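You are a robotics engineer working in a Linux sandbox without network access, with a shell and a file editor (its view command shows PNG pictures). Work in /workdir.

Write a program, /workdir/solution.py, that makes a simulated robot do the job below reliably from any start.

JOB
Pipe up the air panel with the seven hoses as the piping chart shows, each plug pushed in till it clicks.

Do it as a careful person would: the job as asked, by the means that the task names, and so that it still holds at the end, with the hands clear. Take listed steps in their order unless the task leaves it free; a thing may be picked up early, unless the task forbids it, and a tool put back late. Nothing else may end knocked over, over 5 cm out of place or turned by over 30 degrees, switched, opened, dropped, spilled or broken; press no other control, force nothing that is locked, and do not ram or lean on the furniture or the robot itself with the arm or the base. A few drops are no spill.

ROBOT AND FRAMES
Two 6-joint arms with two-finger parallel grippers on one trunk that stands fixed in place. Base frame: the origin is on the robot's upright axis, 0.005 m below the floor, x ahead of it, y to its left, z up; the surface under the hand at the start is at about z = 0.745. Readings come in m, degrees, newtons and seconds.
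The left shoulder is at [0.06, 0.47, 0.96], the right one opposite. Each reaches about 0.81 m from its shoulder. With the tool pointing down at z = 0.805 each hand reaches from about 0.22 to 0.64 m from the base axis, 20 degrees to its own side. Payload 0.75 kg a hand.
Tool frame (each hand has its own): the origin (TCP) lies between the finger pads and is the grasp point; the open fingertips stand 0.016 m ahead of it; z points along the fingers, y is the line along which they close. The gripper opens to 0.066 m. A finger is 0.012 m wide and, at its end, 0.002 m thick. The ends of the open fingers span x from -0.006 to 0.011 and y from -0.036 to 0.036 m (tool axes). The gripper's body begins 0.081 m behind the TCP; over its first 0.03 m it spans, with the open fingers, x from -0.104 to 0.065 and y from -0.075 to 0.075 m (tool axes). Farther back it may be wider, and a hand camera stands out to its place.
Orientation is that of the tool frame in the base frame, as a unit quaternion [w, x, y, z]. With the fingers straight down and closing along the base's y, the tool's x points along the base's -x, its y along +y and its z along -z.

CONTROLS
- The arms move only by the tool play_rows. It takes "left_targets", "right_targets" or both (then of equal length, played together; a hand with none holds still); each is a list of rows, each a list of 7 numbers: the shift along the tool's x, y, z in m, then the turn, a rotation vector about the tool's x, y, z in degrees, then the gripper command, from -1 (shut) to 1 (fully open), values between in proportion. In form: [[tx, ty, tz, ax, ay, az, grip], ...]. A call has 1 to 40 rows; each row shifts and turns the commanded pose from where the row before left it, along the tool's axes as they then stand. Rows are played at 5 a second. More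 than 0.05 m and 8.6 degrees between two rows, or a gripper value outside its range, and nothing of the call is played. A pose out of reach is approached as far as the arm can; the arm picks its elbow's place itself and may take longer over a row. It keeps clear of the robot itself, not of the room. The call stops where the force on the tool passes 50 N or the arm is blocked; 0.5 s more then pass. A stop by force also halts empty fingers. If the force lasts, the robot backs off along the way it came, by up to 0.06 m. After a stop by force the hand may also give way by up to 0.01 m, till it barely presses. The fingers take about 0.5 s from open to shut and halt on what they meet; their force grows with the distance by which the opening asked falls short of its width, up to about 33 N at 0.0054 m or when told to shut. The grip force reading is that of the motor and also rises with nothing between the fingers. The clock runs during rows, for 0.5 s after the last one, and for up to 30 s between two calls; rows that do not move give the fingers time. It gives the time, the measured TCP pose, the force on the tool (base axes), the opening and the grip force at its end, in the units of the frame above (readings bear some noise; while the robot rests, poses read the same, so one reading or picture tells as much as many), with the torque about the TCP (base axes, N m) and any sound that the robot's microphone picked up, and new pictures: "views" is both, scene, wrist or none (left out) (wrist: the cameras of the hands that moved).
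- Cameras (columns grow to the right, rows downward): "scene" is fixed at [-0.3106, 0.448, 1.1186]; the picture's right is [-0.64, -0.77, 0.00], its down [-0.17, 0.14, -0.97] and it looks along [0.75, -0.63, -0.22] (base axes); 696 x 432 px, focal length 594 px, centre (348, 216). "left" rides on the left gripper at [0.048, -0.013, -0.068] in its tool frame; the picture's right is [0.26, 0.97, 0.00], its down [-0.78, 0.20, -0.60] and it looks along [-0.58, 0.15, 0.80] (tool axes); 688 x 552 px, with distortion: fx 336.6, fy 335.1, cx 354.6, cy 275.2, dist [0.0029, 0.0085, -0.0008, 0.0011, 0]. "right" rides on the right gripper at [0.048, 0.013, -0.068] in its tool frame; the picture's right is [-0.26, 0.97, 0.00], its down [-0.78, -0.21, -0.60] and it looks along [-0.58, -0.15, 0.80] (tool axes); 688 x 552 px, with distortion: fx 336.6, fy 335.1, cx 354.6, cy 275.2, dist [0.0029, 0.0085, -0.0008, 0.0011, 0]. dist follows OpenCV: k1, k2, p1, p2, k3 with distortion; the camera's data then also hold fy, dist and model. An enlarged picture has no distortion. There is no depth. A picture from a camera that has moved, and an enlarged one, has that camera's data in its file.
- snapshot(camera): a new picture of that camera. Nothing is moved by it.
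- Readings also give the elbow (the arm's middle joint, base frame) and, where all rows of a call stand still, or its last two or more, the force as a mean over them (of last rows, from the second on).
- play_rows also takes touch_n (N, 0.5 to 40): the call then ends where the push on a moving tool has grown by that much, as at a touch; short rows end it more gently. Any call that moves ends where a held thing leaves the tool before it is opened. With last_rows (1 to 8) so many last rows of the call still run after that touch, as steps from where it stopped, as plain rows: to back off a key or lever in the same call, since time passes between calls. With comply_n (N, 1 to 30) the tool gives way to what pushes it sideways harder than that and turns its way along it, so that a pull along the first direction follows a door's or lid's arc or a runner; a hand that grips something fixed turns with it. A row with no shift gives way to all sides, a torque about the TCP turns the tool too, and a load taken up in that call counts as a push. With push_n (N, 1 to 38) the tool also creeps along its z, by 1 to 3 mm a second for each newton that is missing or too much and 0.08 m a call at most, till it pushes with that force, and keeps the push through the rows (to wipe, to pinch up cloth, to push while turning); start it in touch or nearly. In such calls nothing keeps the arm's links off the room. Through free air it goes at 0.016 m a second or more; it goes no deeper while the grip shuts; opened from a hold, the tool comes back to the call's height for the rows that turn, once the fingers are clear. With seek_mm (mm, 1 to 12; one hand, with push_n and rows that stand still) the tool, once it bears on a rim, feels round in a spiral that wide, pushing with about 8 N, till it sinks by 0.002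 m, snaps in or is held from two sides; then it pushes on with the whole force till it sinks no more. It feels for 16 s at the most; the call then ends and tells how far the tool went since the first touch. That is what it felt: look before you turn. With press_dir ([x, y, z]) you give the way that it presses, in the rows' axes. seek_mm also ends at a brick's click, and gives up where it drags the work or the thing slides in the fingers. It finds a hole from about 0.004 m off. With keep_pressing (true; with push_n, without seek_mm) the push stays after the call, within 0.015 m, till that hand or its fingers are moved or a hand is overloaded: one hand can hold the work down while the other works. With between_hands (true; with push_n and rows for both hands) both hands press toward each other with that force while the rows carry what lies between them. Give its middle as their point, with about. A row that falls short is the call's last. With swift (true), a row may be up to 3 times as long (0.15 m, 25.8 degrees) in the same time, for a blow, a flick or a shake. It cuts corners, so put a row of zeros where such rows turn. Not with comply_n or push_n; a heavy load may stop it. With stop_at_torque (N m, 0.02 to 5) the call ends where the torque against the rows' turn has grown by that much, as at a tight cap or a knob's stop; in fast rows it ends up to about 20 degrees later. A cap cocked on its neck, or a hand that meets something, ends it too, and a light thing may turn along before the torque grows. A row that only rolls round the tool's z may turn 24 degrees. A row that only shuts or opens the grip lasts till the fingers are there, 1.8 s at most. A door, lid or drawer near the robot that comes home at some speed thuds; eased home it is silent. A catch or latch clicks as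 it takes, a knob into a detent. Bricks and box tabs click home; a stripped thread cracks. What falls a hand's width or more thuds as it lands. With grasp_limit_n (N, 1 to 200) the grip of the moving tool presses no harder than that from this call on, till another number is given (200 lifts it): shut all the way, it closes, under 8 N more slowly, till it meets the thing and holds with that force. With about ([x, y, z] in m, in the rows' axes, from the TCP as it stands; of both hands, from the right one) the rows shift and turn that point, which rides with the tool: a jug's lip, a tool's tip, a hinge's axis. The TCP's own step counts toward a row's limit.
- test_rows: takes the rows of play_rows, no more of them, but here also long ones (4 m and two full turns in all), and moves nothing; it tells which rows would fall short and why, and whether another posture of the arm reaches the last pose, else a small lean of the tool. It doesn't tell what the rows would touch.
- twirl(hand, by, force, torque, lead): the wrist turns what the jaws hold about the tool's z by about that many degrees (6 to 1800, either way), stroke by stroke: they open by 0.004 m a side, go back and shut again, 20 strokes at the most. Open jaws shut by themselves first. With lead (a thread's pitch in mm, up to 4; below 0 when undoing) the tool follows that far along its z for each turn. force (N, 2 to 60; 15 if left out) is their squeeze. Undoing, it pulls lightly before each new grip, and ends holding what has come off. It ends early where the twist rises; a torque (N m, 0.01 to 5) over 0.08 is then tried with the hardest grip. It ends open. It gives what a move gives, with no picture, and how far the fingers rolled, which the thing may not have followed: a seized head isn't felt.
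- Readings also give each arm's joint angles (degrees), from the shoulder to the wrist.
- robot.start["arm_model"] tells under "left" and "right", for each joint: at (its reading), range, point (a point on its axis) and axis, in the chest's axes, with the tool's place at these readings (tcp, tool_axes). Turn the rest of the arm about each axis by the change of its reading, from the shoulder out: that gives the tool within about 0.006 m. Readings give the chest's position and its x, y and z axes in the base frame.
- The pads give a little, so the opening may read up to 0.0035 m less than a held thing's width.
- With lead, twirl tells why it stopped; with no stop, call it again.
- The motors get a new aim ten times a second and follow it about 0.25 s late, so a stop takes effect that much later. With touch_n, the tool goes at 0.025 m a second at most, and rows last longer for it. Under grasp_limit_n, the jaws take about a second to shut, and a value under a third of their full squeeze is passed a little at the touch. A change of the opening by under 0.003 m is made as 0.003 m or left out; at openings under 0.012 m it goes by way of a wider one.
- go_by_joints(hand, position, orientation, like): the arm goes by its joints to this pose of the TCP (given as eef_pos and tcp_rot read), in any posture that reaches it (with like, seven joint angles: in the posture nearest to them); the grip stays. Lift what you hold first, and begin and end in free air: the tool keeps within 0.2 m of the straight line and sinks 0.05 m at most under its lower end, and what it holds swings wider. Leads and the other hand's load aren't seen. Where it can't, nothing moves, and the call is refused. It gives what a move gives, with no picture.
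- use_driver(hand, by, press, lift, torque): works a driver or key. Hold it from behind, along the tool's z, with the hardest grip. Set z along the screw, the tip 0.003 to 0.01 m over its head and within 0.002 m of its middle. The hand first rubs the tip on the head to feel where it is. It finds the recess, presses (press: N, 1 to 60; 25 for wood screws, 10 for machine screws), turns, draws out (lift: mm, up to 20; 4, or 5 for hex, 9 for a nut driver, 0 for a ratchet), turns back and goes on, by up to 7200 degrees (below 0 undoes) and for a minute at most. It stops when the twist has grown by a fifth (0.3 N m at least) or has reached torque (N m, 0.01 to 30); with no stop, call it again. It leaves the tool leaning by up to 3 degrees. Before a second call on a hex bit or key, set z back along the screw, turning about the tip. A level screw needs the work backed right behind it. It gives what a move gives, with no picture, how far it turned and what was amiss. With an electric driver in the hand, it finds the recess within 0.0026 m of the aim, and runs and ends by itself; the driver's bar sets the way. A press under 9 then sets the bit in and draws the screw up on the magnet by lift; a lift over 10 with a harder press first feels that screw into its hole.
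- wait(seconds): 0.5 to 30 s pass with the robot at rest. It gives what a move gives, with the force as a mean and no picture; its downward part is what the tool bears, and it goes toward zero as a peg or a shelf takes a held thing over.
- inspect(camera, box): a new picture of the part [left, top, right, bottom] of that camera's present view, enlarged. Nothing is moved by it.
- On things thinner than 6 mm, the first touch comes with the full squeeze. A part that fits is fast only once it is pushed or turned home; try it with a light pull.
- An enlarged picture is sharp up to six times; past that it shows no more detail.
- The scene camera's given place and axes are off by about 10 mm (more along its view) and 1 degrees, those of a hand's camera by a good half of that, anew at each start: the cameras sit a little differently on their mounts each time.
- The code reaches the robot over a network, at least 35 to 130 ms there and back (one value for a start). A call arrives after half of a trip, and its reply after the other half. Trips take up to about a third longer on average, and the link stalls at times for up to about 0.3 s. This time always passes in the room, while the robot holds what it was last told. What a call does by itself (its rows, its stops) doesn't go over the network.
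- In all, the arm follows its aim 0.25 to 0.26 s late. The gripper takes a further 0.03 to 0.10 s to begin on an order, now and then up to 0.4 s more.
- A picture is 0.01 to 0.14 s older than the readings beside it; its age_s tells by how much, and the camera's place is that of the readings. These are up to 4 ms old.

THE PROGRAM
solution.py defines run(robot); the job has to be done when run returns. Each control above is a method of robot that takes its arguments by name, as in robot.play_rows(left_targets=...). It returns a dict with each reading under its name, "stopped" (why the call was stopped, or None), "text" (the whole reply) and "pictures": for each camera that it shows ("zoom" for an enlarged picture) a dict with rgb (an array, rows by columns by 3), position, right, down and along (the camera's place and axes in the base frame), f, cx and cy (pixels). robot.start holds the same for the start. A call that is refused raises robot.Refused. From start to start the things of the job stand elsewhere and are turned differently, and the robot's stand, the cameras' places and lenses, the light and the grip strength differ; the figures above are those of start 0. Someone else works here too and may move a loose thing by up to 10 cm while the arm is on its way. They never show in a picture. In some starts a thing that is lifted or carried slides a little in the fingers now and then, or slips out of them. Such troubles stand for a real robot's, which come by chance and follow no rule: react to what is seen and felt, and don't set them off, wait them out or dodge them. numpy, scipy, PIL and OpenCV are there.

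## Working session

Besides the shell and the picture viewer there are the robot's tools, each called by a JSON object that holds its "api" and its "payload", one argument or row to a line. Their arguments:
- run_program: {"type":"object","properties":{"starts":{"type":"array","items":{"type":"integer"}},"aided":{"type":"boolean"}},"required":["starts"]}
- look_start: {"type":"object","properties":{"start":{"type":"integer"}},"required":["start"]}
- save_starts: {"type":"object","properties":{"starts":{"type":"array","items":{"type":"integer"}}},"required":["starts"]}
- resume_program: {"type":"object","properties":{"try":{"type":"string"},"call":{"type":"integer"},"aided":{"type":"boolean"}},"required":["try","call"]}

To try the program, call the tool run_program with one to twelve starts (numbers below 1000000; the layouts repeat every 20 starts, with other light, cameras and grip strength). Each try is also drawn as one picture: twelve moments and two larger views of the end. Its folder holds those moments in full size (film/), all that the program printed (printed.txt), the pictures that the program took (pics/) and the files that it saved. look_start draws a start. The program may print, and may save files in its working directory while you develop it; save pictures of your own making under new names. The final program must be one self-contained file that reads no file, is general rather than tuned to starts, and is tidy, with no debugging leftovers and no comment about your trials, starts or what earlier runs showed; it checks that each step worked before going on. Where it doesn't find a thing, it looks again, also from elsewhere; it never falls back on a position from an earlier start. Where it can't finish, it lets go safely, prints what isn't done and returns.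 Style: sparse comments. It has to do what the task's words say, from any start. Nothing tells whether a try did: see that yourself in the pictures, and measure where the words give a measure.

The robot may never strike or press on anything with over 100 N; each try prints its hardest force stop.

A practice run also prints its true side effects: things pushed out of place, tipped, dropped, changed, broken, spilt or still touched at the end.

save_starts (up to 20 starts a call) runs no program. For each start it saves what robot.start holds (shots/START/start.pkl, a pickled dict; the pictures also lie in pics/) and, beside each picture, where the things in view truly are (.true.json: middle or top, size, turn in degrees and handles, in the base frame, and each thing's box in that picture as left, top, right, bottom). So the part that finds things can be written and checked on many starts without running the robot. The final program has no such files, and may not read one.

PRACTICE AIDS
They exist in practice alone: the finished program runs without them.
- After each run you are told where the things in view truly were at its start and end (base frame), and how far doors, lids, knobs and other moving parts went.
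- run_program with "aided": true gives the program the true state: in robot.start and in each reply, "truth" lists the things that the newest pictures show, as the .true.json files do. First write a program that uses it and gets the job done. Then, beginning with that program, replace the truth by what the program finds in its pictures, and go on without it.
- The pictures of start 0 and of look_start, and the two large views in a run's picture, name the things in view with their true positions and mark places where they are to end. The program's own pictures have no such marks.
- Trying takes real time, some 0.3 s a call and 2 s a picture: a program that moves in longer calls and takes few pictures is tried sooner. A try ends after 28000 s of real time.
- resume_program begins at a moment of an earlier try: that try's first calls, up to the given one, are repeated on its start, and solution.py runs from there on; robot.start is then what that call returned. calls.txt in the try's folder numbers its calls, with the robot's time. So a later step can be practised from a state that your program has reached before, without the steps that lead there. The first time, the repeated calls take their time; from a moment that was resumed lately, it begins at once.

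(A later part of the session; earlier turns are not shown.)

```bash
cd /workdir; cat src/h_hand.py src/i_ins.py src/d_plug.py
```

```text
class Hand:
    """What one arm does with plugs and hoses."""

    def __init__(self, arm, panel):
        self.arm, self.panel = arm, panel

    def go_over(self, p, R):
        arm = self.arm
        arm.other.park()
        arm.set_opening(0.03)
        need(arm.move(p - 0.1 * R[:, 2] + 0.025 * UP, R), "can't get there")
        need(arm.move(p + 0.048 * UP, R, 0.7, views="wrist"), "can't get over it")
        return arm.view()

    def measure_loose(self, plug, R):
        """Look closely at a loose plug, which its hose may hold up by the tail: its middle and axis."""
        view, fits = self.arm.zoom(self.go_over(grip_point(plug.centre, R, SLEEVE_R), R), plug.centre, 3), []
        for turn, dip in ((0, 0), (0, 0.5), (0.5, 0.4), (-0.5, 0.4)):
            fits.append(find_sleeve(view, plug.colour, plug.centre + 0.02 * dip * unit(view.eye - plug.centre),
                                    rot(UP * (plug.angle + turn)) @ rot([0, dip, 0]),
                                    [0.005, 0.005, 0.003, 0.15 if dip else 0.03, 0.15], self.panel.scale))
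            if fits[-1][2] > 0.75:
                break
        centre, axis, quality = max(fits, key=lambda fit: fit[2] + 0.1 * (fit is fits[0]))
        note('  loose', (centre - plug.centre) * 1000, 'turn', round(np.degrees(wrap(np.arctan2(axis[1], axis[0]) - plug.angle)), 1), 'tilt', round(axis[2] * 57, 1), 'q', round(quality, 2)); draw(view, 'a')  # dbg
        leeway = (13 if quality > 0.85 else 9) * MM
        need(quality > 0.5 and norm((centre - plug.centre)[:2]) < leeway, "the plug isn't where it was")
        return centre, axis

    def measure_hose(self, colour, point, R):
        """Look closely at a hose: where its middle lies across its run."""
        view = self.go_over(grip_point(point, R, HOSE_R), R)
        along, across = np.linspace(-4, 4, 9), np.arange(-9, 9.1, 0.5)
        spots = laid_out(patch(along, across), point, bearing(R[:, 1]) + np.pi / 2)
        spots = np.c_[spots, np.full(len(spots), point[2])].reshape(len(across), -1, 3)
        score = colour_scores(view.rgb, np.percentile(view.rgb, 75, axis=(0, 1)))[COLOURS.index(colour)]
        profile = ndi.gaussian_filter1d(sample(score, view.project(spots)).mean(1), 3) * (1 - (across / 16) ** 2)
        note('  hose', across[profile.argmax()], profile.max().round(2), end=' ')  # dbg
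        need(profile.max() > 0.15, "the hose isn't where it was")
        return spots[profile.argmax()].mean(0)

    def close(self, least, most):
        self.arm.set_opening(0)
        need(self.arm.send([self.arm.cmd]), "stopped while gripping")
        note('  width', self.arm.opening, self.arm.reply[self.arm.name + '_grasp_force'])  # dbg
        need(least <= self.arm.opening < most, "the fingers don't hold the right thing")

    def seize(self, point, R, radius, opening):
        arm, p = self.arm, grip_point(point, R, radius)
        arm.set_opening(opening)
        need(arm.approach(p + 0.012 * UP, R, -UP, within=1.3 * MM), "can't come down on it")
        beyond = (0.5 if radius > HOSE_R else 2.5) * MM
        for _ in range(2):
            need(arm.advance(p - arm.pose()[0] - beyond * UP), "something is in the way")
            note('  down', (arm.pose()[0] - p) * 1000, end=' ')  # dbg
            if arm.pose()[0][2] - p[2] < 1 * MM - 0.4 * beyond:
                break
        self.close(max(1 * MM, 2 * radius - 4.5 * MM), 2 * radius + 1.5 * MM)

    def measure_held(self, colour, hold):
        """Where the plug sits in the fingers: its middle and axis in tool axes, and the picture used."""
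        arm = self.arm
        p, R = arm.pose()
        centre, axis = p + R @ (hold[0] * [1, 0, 1]), R @ unit(hold[1] * [1, 0, 1])
        view = arm.zoom(arm.view(), centre + 6 * MM * axis, 3)
        frame = np.array([axis, R[:, 1], np.cross(axis, R[:, 1])]).T
        c, a, quality = find_sleeve(view, colour, centre, frame, [0.004, 0.0002, 0.002, 0.08, 0.012], self.panel.scale)
        hold = R.T @ (c - p), R.T @ a
        note('  hold', hold[0] * 1000, 'pitch', np.degrees(np.arctan2(hold[1][2], -hold[1][0])).round(1), 'q', round(quality, 2), arm.opening); draw(view, 'h')  # dbg
        need(quality > 0.4 and arm.opening > 9 * MM, "the plug isn't seen in the fingers")
        need(-9 * MM < hold[0][0] < 8 * MM and hold[0][2] < 15.5 * MM, "the plug has slid in the fingers")
        return hold, view

    def carry(self, p, R, height):
        """Take what is held over to a pose, so high above the table, and let it down there."""
        arm, level = self.arm, self.panel.table + height
        here, axes = arm.pose()
        if here[2] < level - 5 * MM:
            need(arm.move(np.r_[here[:2], level], axes, 0.4), "stopped while lifting")
        need(arm.move(np.r_[p[:2], level], R, 0.45, straight=True), "stopped on the way")
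        need(arm.move(p, R, 0.3), "stopped while lowering")

    def let_go(self, wider=0.0):
        """Open just enough, then rise, opening so much wider on the way."""
        arm = self.arm
        arm.open_to(max(0.013, arm.opening + 9 * MM) if arm.grip == -1 else arm.opening)
        if wider:
            arm.set_opening(arm.opening + wider)
        p, R = arm.pose()
        arm.move(p + max(0.03, self.panel.table + 0.09 - p[2]) * unit(UP - R[:, 2]), R, 0.5)

    def shift(self, colour, move):
        """Take a hose or its plug to another place on the table."""
        if move.plug:
            point = move.point + self.measure_loose(move.plug, move.R)[0] - move.plug.centre
        else:
            point = self.measure_hose(colour, move.point, move.R)
        self.seize(point, move.R, move.radius, 2 * move.radius + 8.5 * MM)
        self.carry(grip_point(move.target, move.turned, move.radius) + 3 * MM * UP, move.turned, move.height)
        self.let_go(9 * MM if move.plug else 0.0)

    def connect(self, plug, port, pitch, roll, opening):
        """Put a plug into a port; True if it clicked."""
        arm = self.arm
        centre, axis = self.measure_loose(plug, tool_axes(np.degrees(plug.angle), pitch, roll))
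        dip = -np.arcsin(axis[2]) if axis[2] < -0.12 else 0.0
        frame = rot(UP * bearing(axis)) @ rot([0, dip, 0])
        R = frame @ tool_axes(0, max(pitch, min(25, np.degrees(dip))), roll)
        self.seize(centre, R, SLEEVE_R * self.panel.scale, opening)
        p, R = arm.pose()
        hold = R.T @ (centre - p), R.T @ frame[:, 0]
        try:
            need(arm.move(np.r_[p[:2], self.panel.table + CARRY], R, 0.4, views="wrist"), "stopped while lifting")
            insertion = Insertion(self, plug.colour, port, self.measure_held(plug.colour, hold)[0])
            insertion.enter()
        except Trouble:
            if arm.opening > 9 * MM:
                here, axes = arm.pose()
                arm.move(here - max(0, self.panel.local(here)[0] + 0.07) * self.panel.inward, axes, 0.3)
                self.carry(p + 3 * MM * UP, R, CARRY)
            raise
        insertion.push(28)
        self.let_go()
        return arm.clicked

    def press_home(self, colour, port):
        """Push a plug that sits short in its port with the fingers behind its sleeve; True if it clicked."""
        arm, panel = self.arm, self.panel
        axis = unit(np.array([-1, 0, 0.39]))
        hold = np.array([-3.3, 0, 12.2]) * MM + SLEEVE_HALF * panel.scale * axis, axis
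        insertion = Insertion(self, colour, port, hold)
        centre = insertion.mouth + (8 * MM - STEM_END * panel.scale) * panel.inward
        view = arm.zoom(self.go_over(*insertion.pose(0.02, (0, -0.01))), centre, 3)
        seen, _, quality = find_sleeve(view, colour, centre, insertion.axes, [0.004, 0.002, 0.001, 0.02, 0.02],
                                       panel.scale)
        depth, *offset = (seen - centre) @ insertion.axes + [8 * MM, 0, 0]
        note('  sits', depth * 1000, np.array(offset) * 1000, round(quality, 2), insertion.roll); draw(view, 's')  # dbg
        need(quality > 0.4, "the plug isn't seen in its port")
        arm.set_opening(0.02)
        need(arm.move(*insertion.pose(depth - 6 * MM, (offset[0], 0.02)), 0.4), "can't get over the plug")
        need(arm.approach(*insertion.pose(depth - 2 * MM, offset), panel.inward, 5 * MM, 0.9 * MM),
             "can't get behind the sleeve")
        self.close(3.5 * MM, 2 * SLEEVE_R + 1.5 * MM)
        insertion.push(36)
        self.let_go()
        return arm.clicked


class Insertion:
    """Brings a held plug to its port, finds the bore and pushes till it clicks.
    hold is the plug's middle and axis in tool axes."""

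    AIMS = np.array([(0, 0.5), (0, 1), (0, -1), (1.6, 0.7), (-1.6, 0.7), (0, 2.6)]) * MM
    WIGGLE = [(0, 1), (0, 3.5), (-3, 1.5), (0, -1.5), (3, 1.5), (0, 5)]
    WAIST_TORQUE = 9.2

    def __init__(self, hand, colour, port, hold):
        self.hand, self.arm, self.panel = hand, hand.arm, hand.panel
        self.colour, self.port, self.hold = colour, port, hold
        self.axes, self.mouth = rot(UP * self.panel.yaw), self.panel.mouth(port)
        self.arm.clicked, self.roll, self.aside = False, 0.0, 0.0
        self.choose_roll()

    def tip(self):
        """The stem's end against the mouth: depth, across and up."""
        p, R = self.arm.pose()
        return (p + R @ (self.hold[0] + self.hold[1] * STEM_END * self.panel.scale) - self.mouth) @ self.axes

    def pose(self, depth, offset=(0, 0)):
        centre, axis = self.hold
        across = unit(np.array([0, 1.0, 0]) - axis * axis[1])
        R = self.axes @ rot([np.radians(self.roll), 0, 0]) @ np.array([axis, across, np.cross(axis, across)])
        return self.mouth + self.axes @ [depth - STEM_END * self.panel.scale, *offset] - R @ centre, R

    def choose_roll(self):
        costs, usual = {}, usual_roll(self.arm, self.mouth)
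        for roll in -self.arm.side * np.arange(0.0, 43, 6):
            self.roll = roll
            costs[roll] = reach_cost(self.arm, *self.pose(0.014)) + ((roll - usual) / 15) ** 2
        self.roll = min(costs, key=costs.get)
        need(np.isfinite(costs[self.roll]) and 0 < self.hold[1][2] < 0.65, "the plug sits askew in the fingers")

    def aim(self):
        """Measure plug and bore in one picture; gives the line of sight to the bore.
        If a finger hides the bore, the next look is from farther aside."""
        arm, inward = self.arm, self.panel.inward
        need(arm.approach(*self.pose(-9 * MM, (self.aside, 0)), inward, within=2.5 * MM, views="wrist"),
             "can't get before the port")
        self.hold, view = self.hand.measure_held(self.colour, self.hold)
        seen = fit_bore(view, self.mouth, inward, self.panel.scale)
        note('  roll', self.roll, 'bore', None if seen is None else (seen - self.panel.mouth(self.port)) @ self.axes * 1000); draw(view, 'b')  # dbg
        if seen is None:
            self.aside = -10 * MM * arm.side - self.aside
        else:
            self.mouth = seen
        self.choose_roll()
        return unit(self.mouth - view.eye)

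    def press(self, force, depth, offset):
        """Command as far beyond a pose as the joints give under this force (port axes). Where the
        first joint would give too much, it is eased by leaning on the bore's wall."""
        arm, point = self.arm, self.mouth + 4 * MM * self.panel.inward
        levers = np.cross(point - arm.chain.shoulder, self.axes.T)[:, 2]
        excess = levers @ force - np.clip(levers @ force, -self.WAIST_TORQUE, self.WAIST_TORQUE)
        bend = arm.bend(self.axes @ (force - np.array([0, excess / levers[1], 0])), point)
        goal = arm.goal(*self.pose(depth, offset))
        done = goal is not None and arm.send(arm.sweep(goal + arm.lead * [0, 1, 1, 1, 1, 1] + bend, 0.35))
        note('   F', force[0], self.tip() * 1000, force[1:], round(excess, 1), arm.reply[arm.name + '_force'], 'click' * arm.clicked, (arm.reply['stopped'] or '')[25:80])  # dbg
        return done

    def ease(self):
        self.arm.send(self.arm.sweep(self.arm.q, 0.6))

    def try_bore(self, aim):
        arm = self.arm
        need(arm.approach(*self.pose(-1.5 * MM, aim), self.panel.inward, 6 * MM), "can't line the plug up")
        need(arm.opening > 9 * MM, "the plug has left the fingers")
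        note('  peck', aim * 1000, self.tip() * 1000, end=' ')  # dbg
        need(arm.advance(self.panel.inward * (5 * MM - self.tip()[0]), 4), "stopped at the port")
        touch = self.tip()
        note(touch * 1000)  # dbg
        depths = [touch[0]]
        for force in (7, 11, 13):
            need(self.press([force, 0, 1], depths[-1] + 1 * MM, touch[1:]), "stopped at the port")
            depths.append(self.tip()[0])
            if depths[-1] < 2.3 * MM or norm(self.tip()[1:]) > 3.4 * MM:
                break
            if depths[-1] > min(5.3 * MM, depths[1] + 1.1 * MM):
                return True
            if len(depths) > 2 and depths[-1] - depths[-2] < 0.4 * MM:
                break
        return arm.clicked

    def enter(self):
        self.hand.carry(*self.pose(-0.022), CARRY)
        for aim in self.AIMS:
            sight = self.aim()
            if self.try_bore(aim):
                return
            # The touch on the ring tells how far along the line of sight the mouth lies.
            if norm(self.tip()[1:]) < 3 * MM:
                self.mouth = self.mouth + sight * np.clip(self.tip()[0] - 1.3 * MM, -2 * MM, 2 * MM)
            self.ease()
            need(self.arm.move(*self.pose(-7 * MM, self.tip()[1:]), 0.2), "lost the plug at the port")
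        raise Trouble("the plug doesn't find the bore")

    def push(self, most):
        """Push ever harder, wiggling so that the stem can't bind, till it clicks or the fingers slide."""
        offset = self.tip()[1:]
        for force, wiggle in zip([11, 14, *range(16, most)], itertools.cycle(self.WIGGLE)):
            tip = self.tip()
            slid = tip[0] > 0.0175 or norm(tip[1:] - offset) > 3.5 * MM
            if self.arm.clicked or slid or not self.press([force, *wiggle], min(tip[0] + 2 * MM, 0.014), offset):
                break
        self.ease()


TINTS = {"blue": (-1, 0, 1), "yellow": (0.5, 0.5, -1), "red": (1, -0.7, -0.3), "green": (-0.8, 1, -0.2)}
# Hue and its leeway (degrees), and the chroma that counts in full.
HUES = {"blue": (218, 38, 0.38), "yellow": (49, 30, 0.5), "red": (-2, 30, 0.42), "green": (135, 42, 0.22)}


def colour_scores(rgb, grey):
    r, g, b = np.moveaxis(cv2.GaussianBlur(rgb.astype(np.float32), (0, 0), 0.6) / np.float32(grey), -1, 0)
    chroma = r - (g + b) / 2 + 0.866j * (g - b)
    size, hue = np.abs(chroma), np.angle(chroma)
    return np.array([np.clip((size - 0.04) / full, 0, 1)
                     * np.clip(2.2 * (1 - np.abs(wrap(hue - np.radians(middle))) / np.radians(leeway)), 0, 1)
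                     for middle, leeway, full in HUES.values()], np.float32)


def sleeve_outline(centre, axis, eye, scale):
    """Points of the sleeve's silhouette and the tangents there."""
    r, half = (SLEEVE_R - BEVEL) * scale, (SLEEVE_HALF - BEVEL) * scale
    ahead = (eye - centre) @ axis
    toward = eye - centre - ahead * axis
    graze = np.arccos(min(0.99, r / norm(toward)))
    u = unit(toward)
    w = np.cross(axis, u)
    along = np.linspace(-0.88, 0.88, 12) * half
    arcs = [np.pi + np.r_[-1.3:-0.75:5j, 0.75:1.3:5j] if ahead * end > half + 0.05 * norm(toward)
            else np.linspace(-0.7, 0.7, 10) * graze for end in (-1, 1)]
    angle = np.r_[[graze] * 12, [-graze] * 12, arcs[0], arcs[1]][:, None]
    t = np.r_[along, along, [-half] * 10, [half] * 10][:, None]
    tangents = np.where(np.arange(44)[:, None] < 24, axis, np.cos(angle) * w - np.sin(angle) * u)
    points = centre + t * axis + r * (np.cos(angle) * u + np.sin(angle) * w)
    out = unit(np.cross(tangents, points - eye))
    return points + BEVEL * scale * out * np.sign((out * (points - centre)).sum(1))[:, None], tangents


def cauchy(miss, scale):
    return np.sign(miss) * scale * np.sqrt(np.log1p((miss / scale) ** 2))


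def fit_sleeve(view, colour, centre, frame, spread, scale, search):
    """Fit a plug's sleeve to its edges. frame: columns along, across and over the plug;
    spread: how far it may lie off along these, and be turned about the last two."""
    field = cv2.GaussianBlur(view.rgb.astype(np.float32) @ np.float32(TINTS[colour]), (0, 0), 1.0)

    def placed(d):
        return centre + frame @ d[:3], rot(frame[:, 1:] @ d[3:]) @ frame[:, 0]

    d, visible, reach = np.zeros(5), [], search * view.focal[0] / norm(centre - view.eye)
    while True:
        c, a = placed(d)
        points, tangents = sleeve_outline(c, a, view.eye, scale)
        uv = view.project(points)
        normals = unit(view.project(points + 1e-4 * tangents) - uv)[:, ::-1] * [1, -1]
        normals *= np.sign(((uv - view.project(c)) * normals).sum(1))[:, None]
        offsets, slope = edge_offsets(field, uv, normals, reach)
        free, seen = view.inside(uv) & ~view.hidden(uv), uv + offsets[:, None] * normals
        good = free & ~view.hidden(seen) & (slope > max(1.5, 0.2 * np.percentile(slope, 80)))
        visible.append(free.sum())

        def misses(x):
            return ((view.project(sleeve_outline(*placed(x), view.eye, scale)[0]) - seen) * normals).sum(1)

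        soft = max(0.5, reach / 6)
        d = least_squares(lambda x: np.r_[cauchy(misses(x)[good], soft), 0.5 * x / spread], d,
                          x_scale=spread, max_nfev=12).x
        if reach <= 3:
            view.dbg = (view.project(sleeve_outline(*placed(d), view.eye, scale)[0]), seen[good])  # dbg
            agreeing = (good & (np.abs(misses(d)) < 1.0)).sum()
            return (*placed(d), (agreeing + 2) / (max(visible[0], visible[-1]) + 3))
        reach = max(3, reach / 2)


def find_sleeve(view, colour, centre, frame, spread, scale):
    fits = []
    for search in (4.5 * MM, 2 * MM, 9 * MM):
        fits.append(fit_sleeve(view, colour, centre, frame, np.array(spread), scale, search))
        if fits[-1][2] > 0.8:
            break
    return max(fits, key=lambda fit: fit[2])


def fit_bore(view, mouth, inward, scale):
    """Where the port's mouth is seen, from the inner edge of its blue ring; None if unsure."""
    field = -cv2.GaussianBlur(view.rgb.astype(np.float32) @ np.float32(TINTS["blue"]), (0, 0), 1.2)
    angle = np.linspace(0, 2 * np.pi, 48, endpoint=False)[:, None]
    spokes = np.cos(angle) * np.cross(UP, inward) + np.sin(angle) * UP
    rim = view.project(mouth + spokes * BORE_R * scale)
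    normals = unit(np.roll(rim, 1, 0) - np.roll(rim, -1, 0))[:, ::-1] * [1, -1]
    normals *= np.sign(((rim - rim.mean(0)) * normals).sum(1))[:, None]
    per_mm = MM * view.focal[0] / ((mouth - view.eye) @ view.R[:, 2])
    shifts = np.transpose(grid(*[np.arange(-3.5, 3.6, 0.25) * per_mm] * 2))[:, None]
    inner, outer = (sample(field, rim + shifts + side * normals) for side in (-0.4 * per_mm, 0.4 * per_mm))
    shift = shifts[np.clip(inner - outer, -25, 25).sum(1).argmax(), 0]
    for reach in (5, 3):
        uv = rim + shift
        offsets, slope = edge_offsets(field, uv, normals, reach)
        good = (slope > max(1.5, 0.3 * np.percentile(slope, 80))) & ~view.hidden(uv) & view.inside(uv)
        if good.sum() < 18:
            return None
        A = np.c_[normals, np.ones(48)][good]
        fit = least_squares(lambda d: np.r_[A @ d - offsets[good], d[2]], np.zeros(3), loss="cauchy", f_scale=0.7)
        shift = shift + fit.x[:2]
    view.dbg = (rim + shift, (uv + offsets[:, None] * normals)[good])  # dbg
    if (np.abs(fit.fun) < 1.2).sum() < 18:
        return None
    ray = unit(view.R @ np.r_[view.normalised(view.project(mouth) + shift), 1])
    return view.eye + ray * ((mouth - view.eye) @ ray)
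```

```bash
cd /workdir; cat src/a_base.py src/b_arm.py
```

```text
"""Pipe up the air panel: calibrate on its labels, trace the hoses, push each plug home."""
import itertools
from collections import namedtuple

import cv2
import numpy as np
from scipy import ndimage as ndi
from scipy.optimize import least_squares
from scipy.spatial.transform import Rotation

MM = 0.001
UP = np.array([0.0, 0.0, 1.0])
JOINTS = [0, 1, 3, 4, 5, 6]

PORTS = ["REGULATOR OUT", "MANIFOLD IN", "MANIFOLD 1", "MANIFOLD 2", "START 1 IN", "START 1 OUT",
         "START 2 IN", "START 2 OUT", "VALVE P", "VALVE X", "VALVE A", "VALVE B",
         "CYLINDER DOWN", "CYLINDER UP"]
CHART = [("blue", 0, 1), ("blue", 3, 8), ("yellow", 2, 4), ("yellow", 5, 6), ("yellow", 7, 9),
         ("red", 10, 12), ("green", 11, 13)]

# Proportions of the panel and the plugs; their size and place are measured.
# Panel axes: x into the ports, y along the row of labels, z up from the manifold's top.
PORT_Y = np.array([4.4, -52, -89.73, -127.56, -176.87, -214.86, -267.4, -305.56, -365.9,
                   -404.24, -442.51, -480.8, -536.02, -634.72]) * MM
LABEL_Z = np.array([5.7] + [0] * 7 + [1.9] * 4 + [7.8] * 2) * MM
LABEL_SIZE = np.array([12.35, 28.5]) * MM
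CORNERS = np.array([[1, 1], [1, -1], [-1, -1], [-1, 1]]) * 0.5
LABELS = np.c_[0 * PORT_Y, PORT_Y, LABEL_Z][:, None] + np.c_[CORNERS * LABEL_SIZE, np.zeros(4)]
MOUTHS = np.c_[np.full(14, -19.9 * MM), PORT_Y, np.full(14, -13.6 * MM)]
TABLE_Z = -44.2 * MM
SLEEVE_R, SLEEVE_HALF, STEM_END, FERRULE_END = 6.6 * MM, 12.35 * MM, 25 * MM, 20 * MM
BEVEL, BORE_R, STEM_R, HOSE_R = 0.45 * MM, 3.7 * MM, 3 * MM, 2 * MM
PINCH = 12 * MM  # the opening as read with a sleeve between the pads
# One finger in tool axes, from its inner face outward: its end, and a section farther back.
FINGER = np.array([[-1.8, 0, 16], [8, 0, 16], [8, 2, 16], [-1.8, 2, 16],
                   [-13.5, 3.6, -14], [13.9, 3.6, -14], [13.9, 16, -14], [-13.5, 16, -14]]) * MM


class Trouble(Exception):
    """A step has not worked; the hand is to let go and the table to be looked at again."""


def need(ok, what):
    if not ok:
        raise Trouble(what)


def rot(w):
    return Rotation.from_rotvec(w).as_matrix()


def rotvec(R):
    return Rotation.from_matrix(R).as_rotvec()


def unit(v):
    return v / (np.linalg.norm(v, axis=-1, keepdims=True) + 1e-12)


def norm(v):
    return np.linalg.norm(v, axis=-1)


def apply(R, v):
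    return np.einsum("...ij,...j->...i", R, v)


def wrap(a):
    return (a + np.pi) % (2 * np.pi) - np.pi


def heading(a):
    return np.stack([np.cos(a), np.sin(a), 0 * np.asarray(a)], -1)


def grid(*axes):
    return [v.ravel() for v in np.meshgrid(*axes, indexing="ij")]


def sample(image, uv):
    return ndi.map_coordinates(image, [uv[..., 1], uv[..., 0]], order=1, mode="nearest")


def tool_axes(yaw=0.0, pitch=0.0, roll=0.0):
    """Fingers down, leaning by pitch toward the heading yaw and rolled about it (degrees)."""
    angles = np.stack(np.broadcast_arrays(yaw, roll, -np.asarray(pitch)), -1)
    return Rotation.from_euler("ZXY", angles, degrees=True).as_matrix() * [-1, 1, -1]


def fingers(opening, length=1.0):
    one = np.r_[FINGER[:4], FINGER[:4] + length * (FINGER[4:] - FINGER[:4])] + [0, opening / 2, 0]
    return np.array([one, one * [1, -1, 1]])


class Chain:
    """Kinematics of one arm; all methods take batches."""

    def __init__(self, model, chest):
        self.at = np.radians(model["at"])[JOINTS]
        self.range = np.radians(model["range"])[JOINTS]
        self.points = np.array(model["point"])[JOINTS] + chest
        self.axes = unit(np.array(model["axis"])[JOINTS])
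        self.skews = np.cross(np.eye(3), self.axes[:, None])
        self.tcp = np.array(model["tcp"]) + chest
        self.tool = rot(rotvec(np.array(model["tool_axes"]).T))
        self.shoulder = self.points[1]

    def frames(self, q):
        turn = (np.asarray(q) - self.at)[..., None, None]
        steps = np.eye(3) + np.sin(turn) * self.skews + (1 - np.cos(turn)) * (self.skews @ self.skews)
        R, t = np.eye(3), np.zeros(3)
        axes, points = np.zeros((2,) + turn.shape[:-2] + (3,))
        for i in range(6):
            axes[..., i, :], points[..., i, :] = R @ self.axes[i], R @ self.points[i] + t
            R = R @ steps[..., i, :, :]
            t = points[..., i, :] - R @ self.points[i]
        return R @ self.tcp + t, R @ self.tool, axes, points

    def fk(self, q):
        return self.frames(q)[:2]

    def jacobian(self, q):
        p, R, axes, points = self.frames(q)
        return p, R, np.swapaxes(np.concatenate([np.cross(axes, p[..., None, :] - points), axes], -1), -1, -2)

    def ik(self, p, R, q):
        for _ in range(40):
            p1, R1, J = self.jacobian(q)
            e = np.concatenate([p - p1, rotvec(R @ np.swapaxes(R1, -1, -2))], -1)
            if np.abs(e).max() < 1e-6:
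                break
            Jt = np.swapaxes(J, -1, -2)
            d = np.linalg.solve(Jt @ J + 2e-5 * np.eye(6), Jt @ e[..., None])[..., 0]
            q = q + d * 0.4 / np.maximum(0.4, np.abs(d).max(-1, keepdims=True))
        return q, np.abs(e).max(-1) < 1e-4

    def solve(self, p, R):
        """Elbow-up posture for a pose, and how far it is from trouble (radians; < 0: unusable)."""
        p, R = np.asarray(p, float), np.asarray(R)
        out = p - 0.2 * R[..., 2] - self.shoulder
        bearing = np.arctan2(out[..., 1], out[..., 0])
        roll = wrap(np.arctan2(-R[..., 1, 0], -R[..., 0, 0]) - bearing)
        sign = np.sign(self.axes[0, 2])
        seed = np.stack(np.broadcast_arrays(sign * bearing, 0.3, 1.4, 0.0, 1.2, roll * self.roll_sign()), -1)
        q, ok = self.ik(p, R, seed)
        q = wrap(q)
        room = np.minimum(q - self.range[:, 0], self.range[:, 1] - q).min(-1)
        room = np.minimum.reduce([room, q[..., 2] - 0.45, q[..., 4] - 0.15, 1.5 - np.abs(q[..., 3])])
        return q, np.where(ok, room, -1.0)

    def roll_sign(self):
        return -np.sign(self.axes[5] @ self.tool[:, 2])

    def weight_torque(self, q):
        p, R, axes, points = self.frames(q)
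        upper = 0.35 * points[..., 1, :] + 0.65 * points[..., 2, :]
        fore = 0.4 * points[..., 2, :] + 0.6 * points[..., 4, :]
        torque = 0
        for weight, last, centre in ((7.8, 1, upper), (7.2, 2, fore), (7.8, 5, p + R @ [-0.008, 0, -0.11])):
            moment = np.cross(centre[..., None, :] - points, -weight * UP)
            torque = torque + (axes * moment).sum(-1) * (np.arange(6) <= last)
        return torque


class View:
    """A picture of a hand's camera; place and axes are set from the arm's calibration."""

    def __init__(self, picture, arm):
        self.rgb, self.arm, self.q, self.opening = picture["rgb"], arm, arm.q.copy(), arm.opening
        self.focal = np.array([picture["f"], picture.get("fy", picture["f"])], float)
        self.centre = np.array([picture["cx"], picture["cy"]], float)
        self.dist = np.array(picture.get("dist", np.zeros(5)), float)
        self.size = np.array(self.rgb.shape[1::-1])
        self.ids, self.corners, self.quads = np.zeros(0, int), np.zeros((0, 4, 2)), None
        self.place()

    def place(self):
        self.eye, self.R = self.arm.camera(self.q)

    def pixels(self, local):
        n = local[..., :2] / np.maximum(local[..., 2:], 1e-3)
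        k1, k2, p1, p2, k3 = self.dist
        x, y = n[..., 0], n[..., 1]
        r2 = np.minimum(x * x + y * y, 3.0)
        gain = 1 + r2 * (k1 + r2 * (k2 + r2 * k3))
        bent = np.stack([x * gain + 2 * p1 * x * y + p2 * (r2 + 2 * x * x),
                         y * gain + 2 * p2 * x * y + p1 * (r2 + 2 * y * y)], -1)
        return bent * self.focal + self.centre

    def project(self, points):
        return self.pixels((points - self.eye) @ self.R)

    def normalised(self, uv):
        K = np.array([[self.focal[0], 0, self.centre[0]], [0, self.focal[1], self.centre[1]], [0, 0, 1]])
        uv = np.asarray(uv, float)
        return cv2.undistortPoints(uv.reshape(-1, 1, 2), K, self.dist).reshape(uv.shape)

    def on_level(self, n, z):
        rays = np.insert(n, 2, 1.0, -1) @ self.R.T
        return self.eye + rays * ((z - self.eye[2]) / np.minimum(rays[..., 2:], -1e-3))

    def inside(self, uv, margin=3):
        return ((uv > margin) & (uv < self.size - 1 - margin)).all(-1)

    def hidden(self, uv):
        t, M = self.arm.mount()
        hulls = [cv2.convexHull(np.float32(f)) for f in self.pixels((fingers(self.opening, 1.5) - t) @ M)]
        behind = np.array([max(cv2.pointPolygonTest(h, (float(u), float(v)), True) for h in hulls)
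                           for u, v in uv]) > -0.005 * self.focal[0]
        if self.arm.pinch and abs(self.opening - PINCH) < 2 * MM:
            whole, mask = self.arm.pinch
            behind |= sample(mask, whole.pixels(np.insert(self.normalised(uv), 2, 1.0, -1))) > 0.5
        return behind


class Arm:
    """One arm. Poses are true ones; q and cmd are in the motors' own readings."""

    # Joint offsets, give under weight, shift and turn of the camera, blur of label edges.
    SPREAD = np.r_[[0.035] * 6, [0.004] * 3, [0.01] * 3, [0.007] * 3, [0.012] * 3, 0.3]
    STIFFNESS = np.array([70.0, 265, 230, 54, 112, 30])

    def __init__(self, robot, name):
        start = robot.start
        self.robot, self.name, self.side = robot, name, 1 if name == "left" else -1
        self.chain = Chain(start["arm_model"][name], np.array(start["chest position"]))
        picture = start["pictures"][name]
        self.mount_t = self.chain.tool.T @ (picture["position"] - self.chain.tcp)
        self.mount_R = self.chain.tool.T @ self.camera_axes(picture)
        self.par = np.zeros(len(self.SPREAD))
        self.play = np.radians([0.36, 0.8, 0.5, 0.25, 0.15, 0.25])
        self.grip, self.parked, self.clicked = 1.0, False, False
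        self.other = self.blind = self.pinch = self.lead = None
        self.read(start)
        self.cmd = self.q.copy()

    @staticmethod
    def camera_axes(picture):
        return rot(rotvec(np.array([picture["right"], picture["down"], picture["along"]]).T))

    def read(self, reply):
        self.reply = reply
        self.clicked |= any(line.startswith("heard") and ("snap" in line or "click" in line)
                            for line in reply.get("text", "").splitlines())
        self.opening = reply[self.name + "_gripper_width"]
        q = np.radians(reply[self.name + "_joint angles"])[JOINTS]
        picture = reply["pictures"].get(self.name)
        if picture is None:
            w, *xyz = reply[self.name + "_tcp_rot"]
            p, R = np.array(reply[self.name + "_eef_pos"]), Rotation.from_quat([*xyz, w]).as_matrix()
            weights = np.array([1 / 0.05e-3] * 3 + [1 / 0.6e-3] * 3)
        else:
            R = self.camera_axes(picture) @ self.mount_R.T
            p = picture["position"] - R @ self.mount_t
            weights = np.array([1 / 0.04e-3] * 3 + [1 / 0.1e-3] * 3)
        p0, R0, J = self.chain.jacobian(q)
        A, e = J * weights[:, None], np.r_[p - p0, rotvec(R @ R0.T)] * weights
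        self.q = q + np.linalg.solve(A.T @ A + np.eye(6) / 0.5e-3 ** 2, A.T @ e)

    def true_joints(self, q, par=None):
        par = self.par if par is None else par
        return q + par[:6] + par[6:12] * self.chain.weight_torque(q)

    def reading_for(self, true):
        q = true - self.par[:6]
        return q - self.par[6:12] * self.chain.weight_torque(q)

    def mount(self, par=None):
        par = self.par if par is None else par
        return self.mount_t + par[12:15], rot(par[15:18]) @ self.mount_R

    def pose(self):
        return self.chain.fk(self.true_joints(self.q))

    def camera(self, q, par=None):
        p, R = self.chain.fk(self.true_joints(q, par))
        t, M = self.mount(par)
        return p + R @ t, R @ M

    def rows(self, commands):
        p, R = self.chain.fk(np.vstack([self.cmd, commands]))
        back = np.swapaxes(R[:-1], -1, -2)
        return np.c_[apply(back, np.diff(p, axis=0)), np.degrees(rotvec(back @ R[1:])), np.full(len(back), self.grip)]

    def send(self, commands, learn=0.0, **options):
        """Play motor commands; True unless stopped. Rows are relative to a command that can't be
        read, so after free moves its estimate is drawn toward what the joints' lag implies."""
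        commands = np.atleast_2d(commands)
        before = np.vstack([self.cmd, commands])
        for first in range(0, len(commands), 40):
            part = commands[first:first + 40]
            try:
                self.read(self.robot.play_rows(**{self.name + "_targets": self.rows(part).tolist()}, **options))
            except self.robot.Refused:
                note('TROUBLE refused', traceback.format_exc())  # dbg
                return False
            self.cmd, self.parked = part[-1], False
            if self.reply["stopped"]:
                self.cmd = self.q.copy()
                return False
        if learn:
            lag, last = self.cmd - self.q, before[-1] - before[max(0, len(before) - 5)]
            expected = np.where(np.abs(last) > 0.002, np.sign(last) * self.play, np.clip(lag, -self.play, self.play))
            gain = 1.0 if np.abs(expected - lag).max() > 0.03 else learn * np.array([1, 1, 1, 0.7, 0.7, 0.7])
            self.cmd = self.cmd + gain * (expected - lag)
        return True

    def sweep(self, command, pace=1.0, start=None):
        start = self.cmd if start is None else start
        p, R = self.chain.fk(np.linspace(start, command, 21))
        rows = 20 * max(norm(np.diff(p, axis=0)).max() / 0.045,
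                        norm(rotvec(np.swapaxes(R[:-1], -1, -2) @ R[1:])).max() / 0.14) / pace
        steps = np.r_[0.5, np.ones(max(0, int(np.ceil(rows - 1.3)))), 0.6, 0.2] if rows > 0.3 else np.ones(1)
        return start + (np.cumsum(steps) / steps.sum())[:, None] * (command - start)

    def goal(self, p, R):
        true, room = self.chain.solve(p, R)
        return self.reading_for(true) if room > -0.1 else None

    def move(self, p, R, pace=1.0, straight=False, **options):
        goal = self.goal(p, R)
        if goal is None:
            return False
        commands = self.sweep(goal + self.play * np.clip((goal - self.q) / 0.002, -1, 1), pace)
        if straight:
            part = (norm(commands - self.cmd) / max(1e-9, norm(commands[-1] - self.cmd)))[:, None]
            seeds = self.q + part * (goal - self.q)
            ends = self.chain.fk(np.array([self.q, goal]))[0]
            path, ok = self.chain.ik(ends[0] + part * (ends[1] - ends[0]), self.chain.fk(seeds)[1], seeds)
            if ok.all():
                commands = commands + path - seeds
        return self.send(commands, learn=0.6, **options)

    def approach(self, p, R, way, run_up=7 * MM, within=0.6 * MM, **options):
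        """Come to a pose along a direction so that every joint ends on a known side of its friction."""
        goal, back = self.goal(p, R), self.goal(p - way * run_up, R)
        if goal is None or back is None:
            return False
        sense = np.sign(goal - back + 1e-9)
        back = goal - sense * np.maximum(np.abs(goal - back), np.radians([0.25, 0.2, 0.25, 0.5, 0.5, 0.5]))
        self.lead = sense * self.play
        for n in range(7):
            first = self.sweep(back + self.play * np.sign(back - self.q), 0.5)
            last = self.lead + back + np.array([0, 0.35, 0.7, 0.9, 1])[:, None] * (goal - back)
            if not self.send(np.vstack([first, last]), learn=0.65, **options):
                return False
            miss = self.pose()[0] - p
            if max(norm(miss - way * (miss @ way)), abs(miss @ way) / 2) < within + n * 0.3 * MM:
                return True
        return False

    def advance(self, shift, count=3, **options):
        """Go on from an approach by a shift, the joints keeping their lag."""
        p, R = self.chain.fk(self.q)
        path = self.chain.ik(p + np.linspace(0, 1, count + 1)[1:, None] * shift, R, np.tile(self.q, (count, 1)))[0]
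        return self.send(path + self.cmd - self.q, **options)

    def bend(self, force, point):
        """How far the soft joints give under a force at a point."""
        p, _, J = self.chain.jacobian(self.true_joints(self.q))
        return J.T @ np.r_[force, np.cross(point - p, force)] / self.STIFFNESS

    def set_opening(self, width):
        self.grip = float(np.clip(width / 0.033 - 1, -1, 1))

    def open_to(self, width):
        self.set_opening(width)
        return self.send([self.cmd, self.cmd])

    def view(self):
        return View(self.reply["pictures"][self.name], self)

    def zoom(self, view, point, factor):
        half = view.size / factor / 2
        centre = np.clip(view.project(point), half, view.size - half)
        box = [int(v) for v in (*(centre - half), *(centre + half))]
        return View(self.robot.inspect(camera=self.name, box=box)["pictures"]["zoom"], self)

    def facing(self, point, distance, R):
        """TCP place from which the camera sees the point between the fingers."""
        t = self.mount()[0]
        return point - R @ (t - unit(t) * distance)

    def park(self):
        if not self.parked:
            self.parked = self.move([0.33, 0.52 * self.side, 1.0], tool_axes())
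```

```bash
cd /workdir; ls runs/031_start811 | head -100; grep -n "STEP\|TROUBLE\|GONE" runs/031_start811/dbg.txt | cut -c1-170
```

```text
calls.txt
d02_1a.jpg
d02_2h.jpg
d02_3h.jpg
d02_4b.jpg
d02_5h.jpg
d02_6b.jpg
d03_1a.jpg
d03_2h.jpg
d03_3h.jpg
d03_4b.jpg
d04_1a.jpg
d04_2h.jpg
d04_3h.jpg
d04_4b.jpg
d05_1s.jpg
d06_1s.jpg
d07_1s.jpg
d08_1s.jpg
d09_1s.jpg
d10_1a.jpg
d11_1a.jpg
d11_2h.jpg
d11_3h.jpg
d11_4b.jpg
d12_1a.jpg
d12_2h.jpg
d12_3h.jpg
d12_4b.jpg
d13_1a.jpg
d13_2h.jpg
d13_3h.jpg
d13_4b.jpg
d14_1a.jpg
d14_2h.jpg
d14_3h.jpg
d14_4b.jpg
d16_1a.jpg
d16_2h.jpg
d16_3h.jpg
d16_4b.jpg
d17_1a.jpg
d17_2h.jpg
d17_3h.jpg
d17_4b.jpg
d18_1a.jpg
d18_2h.jpg
d18_3h.jpg
d18_4b.jpg
d20_1a.jpg
d20_2h.jpg
d20_3h.jpg
d20_4b.jpg
d21_1a.jpg
d21_2h.jpg
d21_3h.jpg
d21_4b.jpg
d22_1a.jpg
d22_2h.jpg
d22_3h.jpg
d22_4b.jpg
d23_1a.jpg
d23_2h.jpg
d23_3h.jpg
d23_4b.jpg
dbg.txt
film
film.png
log.pkl
map01.png
map02.png
map03.png
map04.png
map05.png
map06.png
map07.png
map08.png
map09.png
map10.png
map11.png
map12.png
map13.png
map14.png
map15.png
map16.png
map17.png
map18.png
map19.png
map20.png
map21.png
map22.png
map23.png
map24.png
map25.png
map26.png
pics
pinch_left.jpg
pinch_right.jpg
printed.txt
solution.py
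9:STEP 1 111 call 49 shift yellow [4, 2] left hose [376. 342.] -> [376. 402.] 0.034
12:STEP 2 145 call 63 connect blue [521. 151.] -30 to 0 left 25 0 sure 99
29:STEP 3 203 call 99 connect blue [521. 111.] -20 to 1 left 15 0 sure 99
43:STEP 4 243 call 125 connect blue [ 478. -114.] -15 to 8 right 15 0 sure 99
66:STEP 5 330.3 call 175 press 8 right 
84:STEP 6 387.0 call 211 press 8 right 
102:STEP 7 446.4 call 247 press 8 right 
120:STEP 8 510.5 call 285 press 8 right 
138:STEP 9 574.1 call 323 press 8 right 
159:STEP 10 636 call 361 shift blue [3, 8] right plug [493. -63.] -> [388.  27.] 0.085
163:STEP 11 698 call 389 connect blue [398.  38.] 55 to 3 left 10 0 sure 99
177:STEP 12 772 call 428 connect yellow [ 422. -194.] -35 to 7 right 15 0 sure 99
191:STEP 13 844 call 466 connect yellow [ 418. -250.] -95 to 9 right 15 0 sure 25
205:STEP 14 914 call 502 connect yellow [520. -16.] 10 to 6 right 25 0 sure 99
219:STEP 15 986 call 540 shift yellow [5, 6] right hose [407. -15.] -> [452. -75.] 0.034
222:STEP 16 1036 call 563 connect yellow [478.  10.] 65 to 5 right 25 0 sure 99
237:STEP 17 1109 call 603 connect yellow [436. 260.] -50 to 4 left 15 0 sure 99
250:STEP 18 1179 call 641 connect yellow [449. 245.] 55 to 2 left 15 0 sure 99
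265:STEP 19 1242 call 677 shift green [13, 11] right hose [ 506. -190.] -> [ 281. -250.] 0.034
268:STEP 20 1279 call 692 connect red [ 538. -366.] -25 to 12 right 15 0 sure 99
282:STEP 21 1326 call 721 connect red [ 506. -256.] 0 to 10 right 15 0 sure 99
296:STEP 22 1368 call 748 connect green [ 459. -195.] -90 to 11 right 15 0 sure 99
310:STEP 23 1415 call 775 connect green [ 342. -312.] -95 to 13 right 15 0 sure 99
```

```bash
cd /workdir; python mont.py /tmp/m.png 3 640 runs/031_start811/d04_1a.jpg runs/031_start811/d04_2h.jpg runs/031_start811/d04_3h.jpg runs/031_start811/d04_4b.jpg runs/031_start811/d05_1s.jpg runs/031_start811/d09_1s.jpg; sed -n 40,66p runs/031_start811/dbg.txt | cut -c1-200; cat src/dev.py src/y_dbg.py src/y_map.py; cat build.sh
```

```text
   F 16 [11.06  0.68 -0.28] [-3, 1.5] 0.0 [-19.1, 4.3, -1.2]  
   F 17 [13.73  0.94 -0.17] [0, -1.5] 0.0 [-20.0, 0.5, 0.1] click 
  order [[8, 3], [5, 6], [2, 4], [10, 12], [13, 11], [7, 9]] options [(0.9, 8), (2.5, [7, 9]), (3.0, [8, 3]), (4.3, 12), (4.8, 10)]
STEP 4 243 call 125 connect blue [ 478. -114.] -15 to 8 right 15 0 sure 99
  loose [-2.13  1.37  0.28] turn -0.3 tilt 0.8 q 0.94
  down [ 0.69 -1.48 -0.11]   width 0.0118 32.6
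  hold [ 1.7  -0.07 11.32] pitch 14.3 q 0.88 0.0116
  hold [ 1.7  -0.07 11.32] pitch 14.0 q 0.88 0.0116
  roll 18.0 bore [-0.06  0.43 -0.01]
  peck [0.  0.5] [-1.75 -0.97  0.9 ] [ 1.43  0.36 -0.4 ]
   F 7 [3.83 0.11 0.07] [0, 1] 0.0 [-7.6, 0.6, -2.8]  
   F 11 [5.14 0.1  0.05] [0, 1] 0.0 [-12.7, -0.7, -2.5]  
   F 11 [ 6.77  0.13 -0.35] [0, 1] 0.0 [-16.8, -3.0, -2.2]  
   F 14 [ 7.66  0.24 -0.4 ] [0, 3.5] 0.0 [-20.8, -4.3, -3.7]  
   F 16 [ 8.88 -0.1  -0.26] [-3, 1.5] 0.0 [-24.2, -2.5, 0.0]  
   F 17 [ 9.59  0.21 -0.29] [0, -1.5] 0.0 [-24.4, -5.0, 2.2]  
   F 18 [ 9.96  0.39 -0.22] [3, 1.5] 0.0 [-24.1, -7.5, -0.6]  
   F 19 [10.07  0.22 -0.27] [0, 5] 0.0 [-27.0, -5.1, -3.8]  
   F 20 [10.33  0.19 -0.48] [0, 1] 0.0 [-30.1, -5.5, 0.9]  
   F 21 [10.51  0.22 -0.39] [0, 3.5] 0.0 [-31.9, -6.4, -0.3]  
   F 22 [10.6   0.24 -0.52] [-3, 1.5] 0.0 [-33.5, -3.9, 0.6]  
   F 23 [10.5   0.16 -0.47] [0, -1.5] 0.0 [-28.6, -2.2, 3.1]  
   F 24 [10.4   0.28 -0.48] [3, 1.5] 0.0 [-28.6, -5.6, 0.4]  
   F 25 [10.49  0.3  -0.46] [0, 5] 0.0 [-36.2, -6.0, -3.3]  
   F 26 [10.58  0.25 -0.46] [0, 1] 0.0 [-37.5, -5.4, -0.3]  
   F 27 [10.7   0.27 -0.48] [0, 3.5] 0.0 [-38.7, -5.9, -1.6]  
STEP 5 330.3 call 175 press 8 right 


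import pickle, traceback, time
np.set_printoptions(suppress=True, linewidth=220, precision=2)


class Logged:
    def __init__(s, robot):
        s._r = robot; s.start = robot.start; s.Refused = robot.Refused; s.t = 0; s.n = 0; s.put('start', {}, robot.start)

    def put(s, name, k, r):
        if type(s._r).__name__ == 'Fake': return
        r = {**r, 'pictures': {h: {**p, 'rgb': cv2.imencode('.png', p['rgb'], [cv2.IMWRITE_PNG_COMPRESSION, 1])[1]} for h, p in r.get('pictures', {}).items()}}
        with open('log.pkl', 'ab') as f: pickle.dump((name, k, r), f)

    def __getattr__(s, name):
        def f(**k):
            r = getattr(s._r, name)(**k)
            s.put(name, k, r); s.n += 1
            s.t = r.get('time_s', s.t)
            return r
        return f


def run(robot):
    global ROBOT
    ROBOT = robot = Logged(robot)
    t = time.time()
    try:
        main(robot)
    except Exception:
        print(traceback.format_exc())
    import resource
    note('END real', round(time.time() - t), 'MB', resource.getrusage(0).ru_maxrss // 1000)


STEPS, GUESS = [0, 0], {}
def note(*a, **k):
    with open('dbg.txt', 'a') as f: print(*a, **k, file=f)
def draw(view, name):
    if not hasattr(view, 'dbg'): return
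    im = view.rgb[..., ::-1].copy()
    for u in view.dbg[0]: cv2.circle(im, tuple(np.clip(u, -999, 9999).round().astype(int)), 1, (0, 0, 255), -1)
    for u in view.dbg[1]: cv2.circle(im, tuple(np.clip(u, -999, 9999).round().astype(int)), 1, (0, 255, 0), -1)
    STEPS[1] += 1
    cv2.imwrite('d%02d_%d%s.jpg' % (STEPS[0], STEPS[1], name), im)
def snap(job):
    STEPS[0] += 1; STEPS[1] = 0; GUESS.clear()
    cv2.imwrite('map%02d.png' % STEPS[0], map_picture(job.table))
def show(job, hose, step):
    cv2.imwrite('map%02d.png' % STEPS[0], map_picture(job.table, step))
    head = 'STEP %d %.0f call %d' % (STEPS[0], ROBOT.t, ROBOT.n)
    if isinstance(step, Shift):
        note(head, 'shift', hose.colour, hose.ports, step.arm.name, 'plug' if step.plug else 'hose', (step.point[:2] * 1000).round(), '->', (step.target[:2] * 1000).round(), step.height)
    else:
        note(head, 'connect', hose.colour, (step.plug.centre[:2] * 1000).round(), round(np.degrees(step.plug.angle)), 'to', step.port, step.arm.name, step.pitch, step.roll, 'sure %.0f' % min(99, hose.sure))


def map_picture(T, step=None):
    pal = np.float32([[255, 90, 0], [0, 200, 220], [0, 0, 255], [0, 200, 0]])
    im = 235 + (np.moveaxis(T.scores, 0, -1)[..., None] * (pal - 235)).sum(2)
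    im[~T.seen] = 150
    im = np.uint8(np.clip(im, 0, 255))[::-1, ::-1].copy()
    def px(p): c = (np.asarray(p)[..., :2] - T.corner[:2]) / MM; return np.int32(np.round((np.array(T.SHAPE) - 1 - c)[..., ::-1]))
    for c, *pair in CHART:
        for p in pair: cv2.putText(im, str(p), tuple(px(T.panel.mouth(p) + [.016, .006, 0])), 0, .5, pal[COLOURS.index(c)].tolist(), 2)
    for h in T.hoses:
        cv2.polylines(im, [px(h.course)], False, (0, 0, 0), 1)
        if h.free:
            for at in h.covers.values():
                for i in set(at): cv2.circle(im, tuple(px(h.line[i])), 6, (0, 0, 0), 1)
        for k in h.free:
            e = h.ends[k]
            cv2.arrowedLine(im, tuple(px(e.along(-.012))), tuple(px(e.along(.025))), (255, 0, 255), 1)
            cv2.putText(im, (str(h.ports[k]) if h.ports else '') + ('?%.1f' % e.score if e.score < .8 else ''), tuple(px(e.along(.028))), 0, .45, (0, 0, 0), 1)
    if isinstance(step, Shift):
        cv2.arrowedLine(im, tuple(px(step.point)), tuple(px(step.target)), (200, 0, 200), 2)
        cv2.polylines(im, [px(GUESS['best'])], False, (200, 120, 200), 1)
    elif step: cv2.arrowedLine(im, tuple(px(step.plug.centre)), tuple(px(T.seat(step.port))), (60, 60, 60), 2)
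    return im
cd /workdir; cat src/[a-j]_*.py src/y_dbg.py src/y_map.py src/dev.py > solution.py
```

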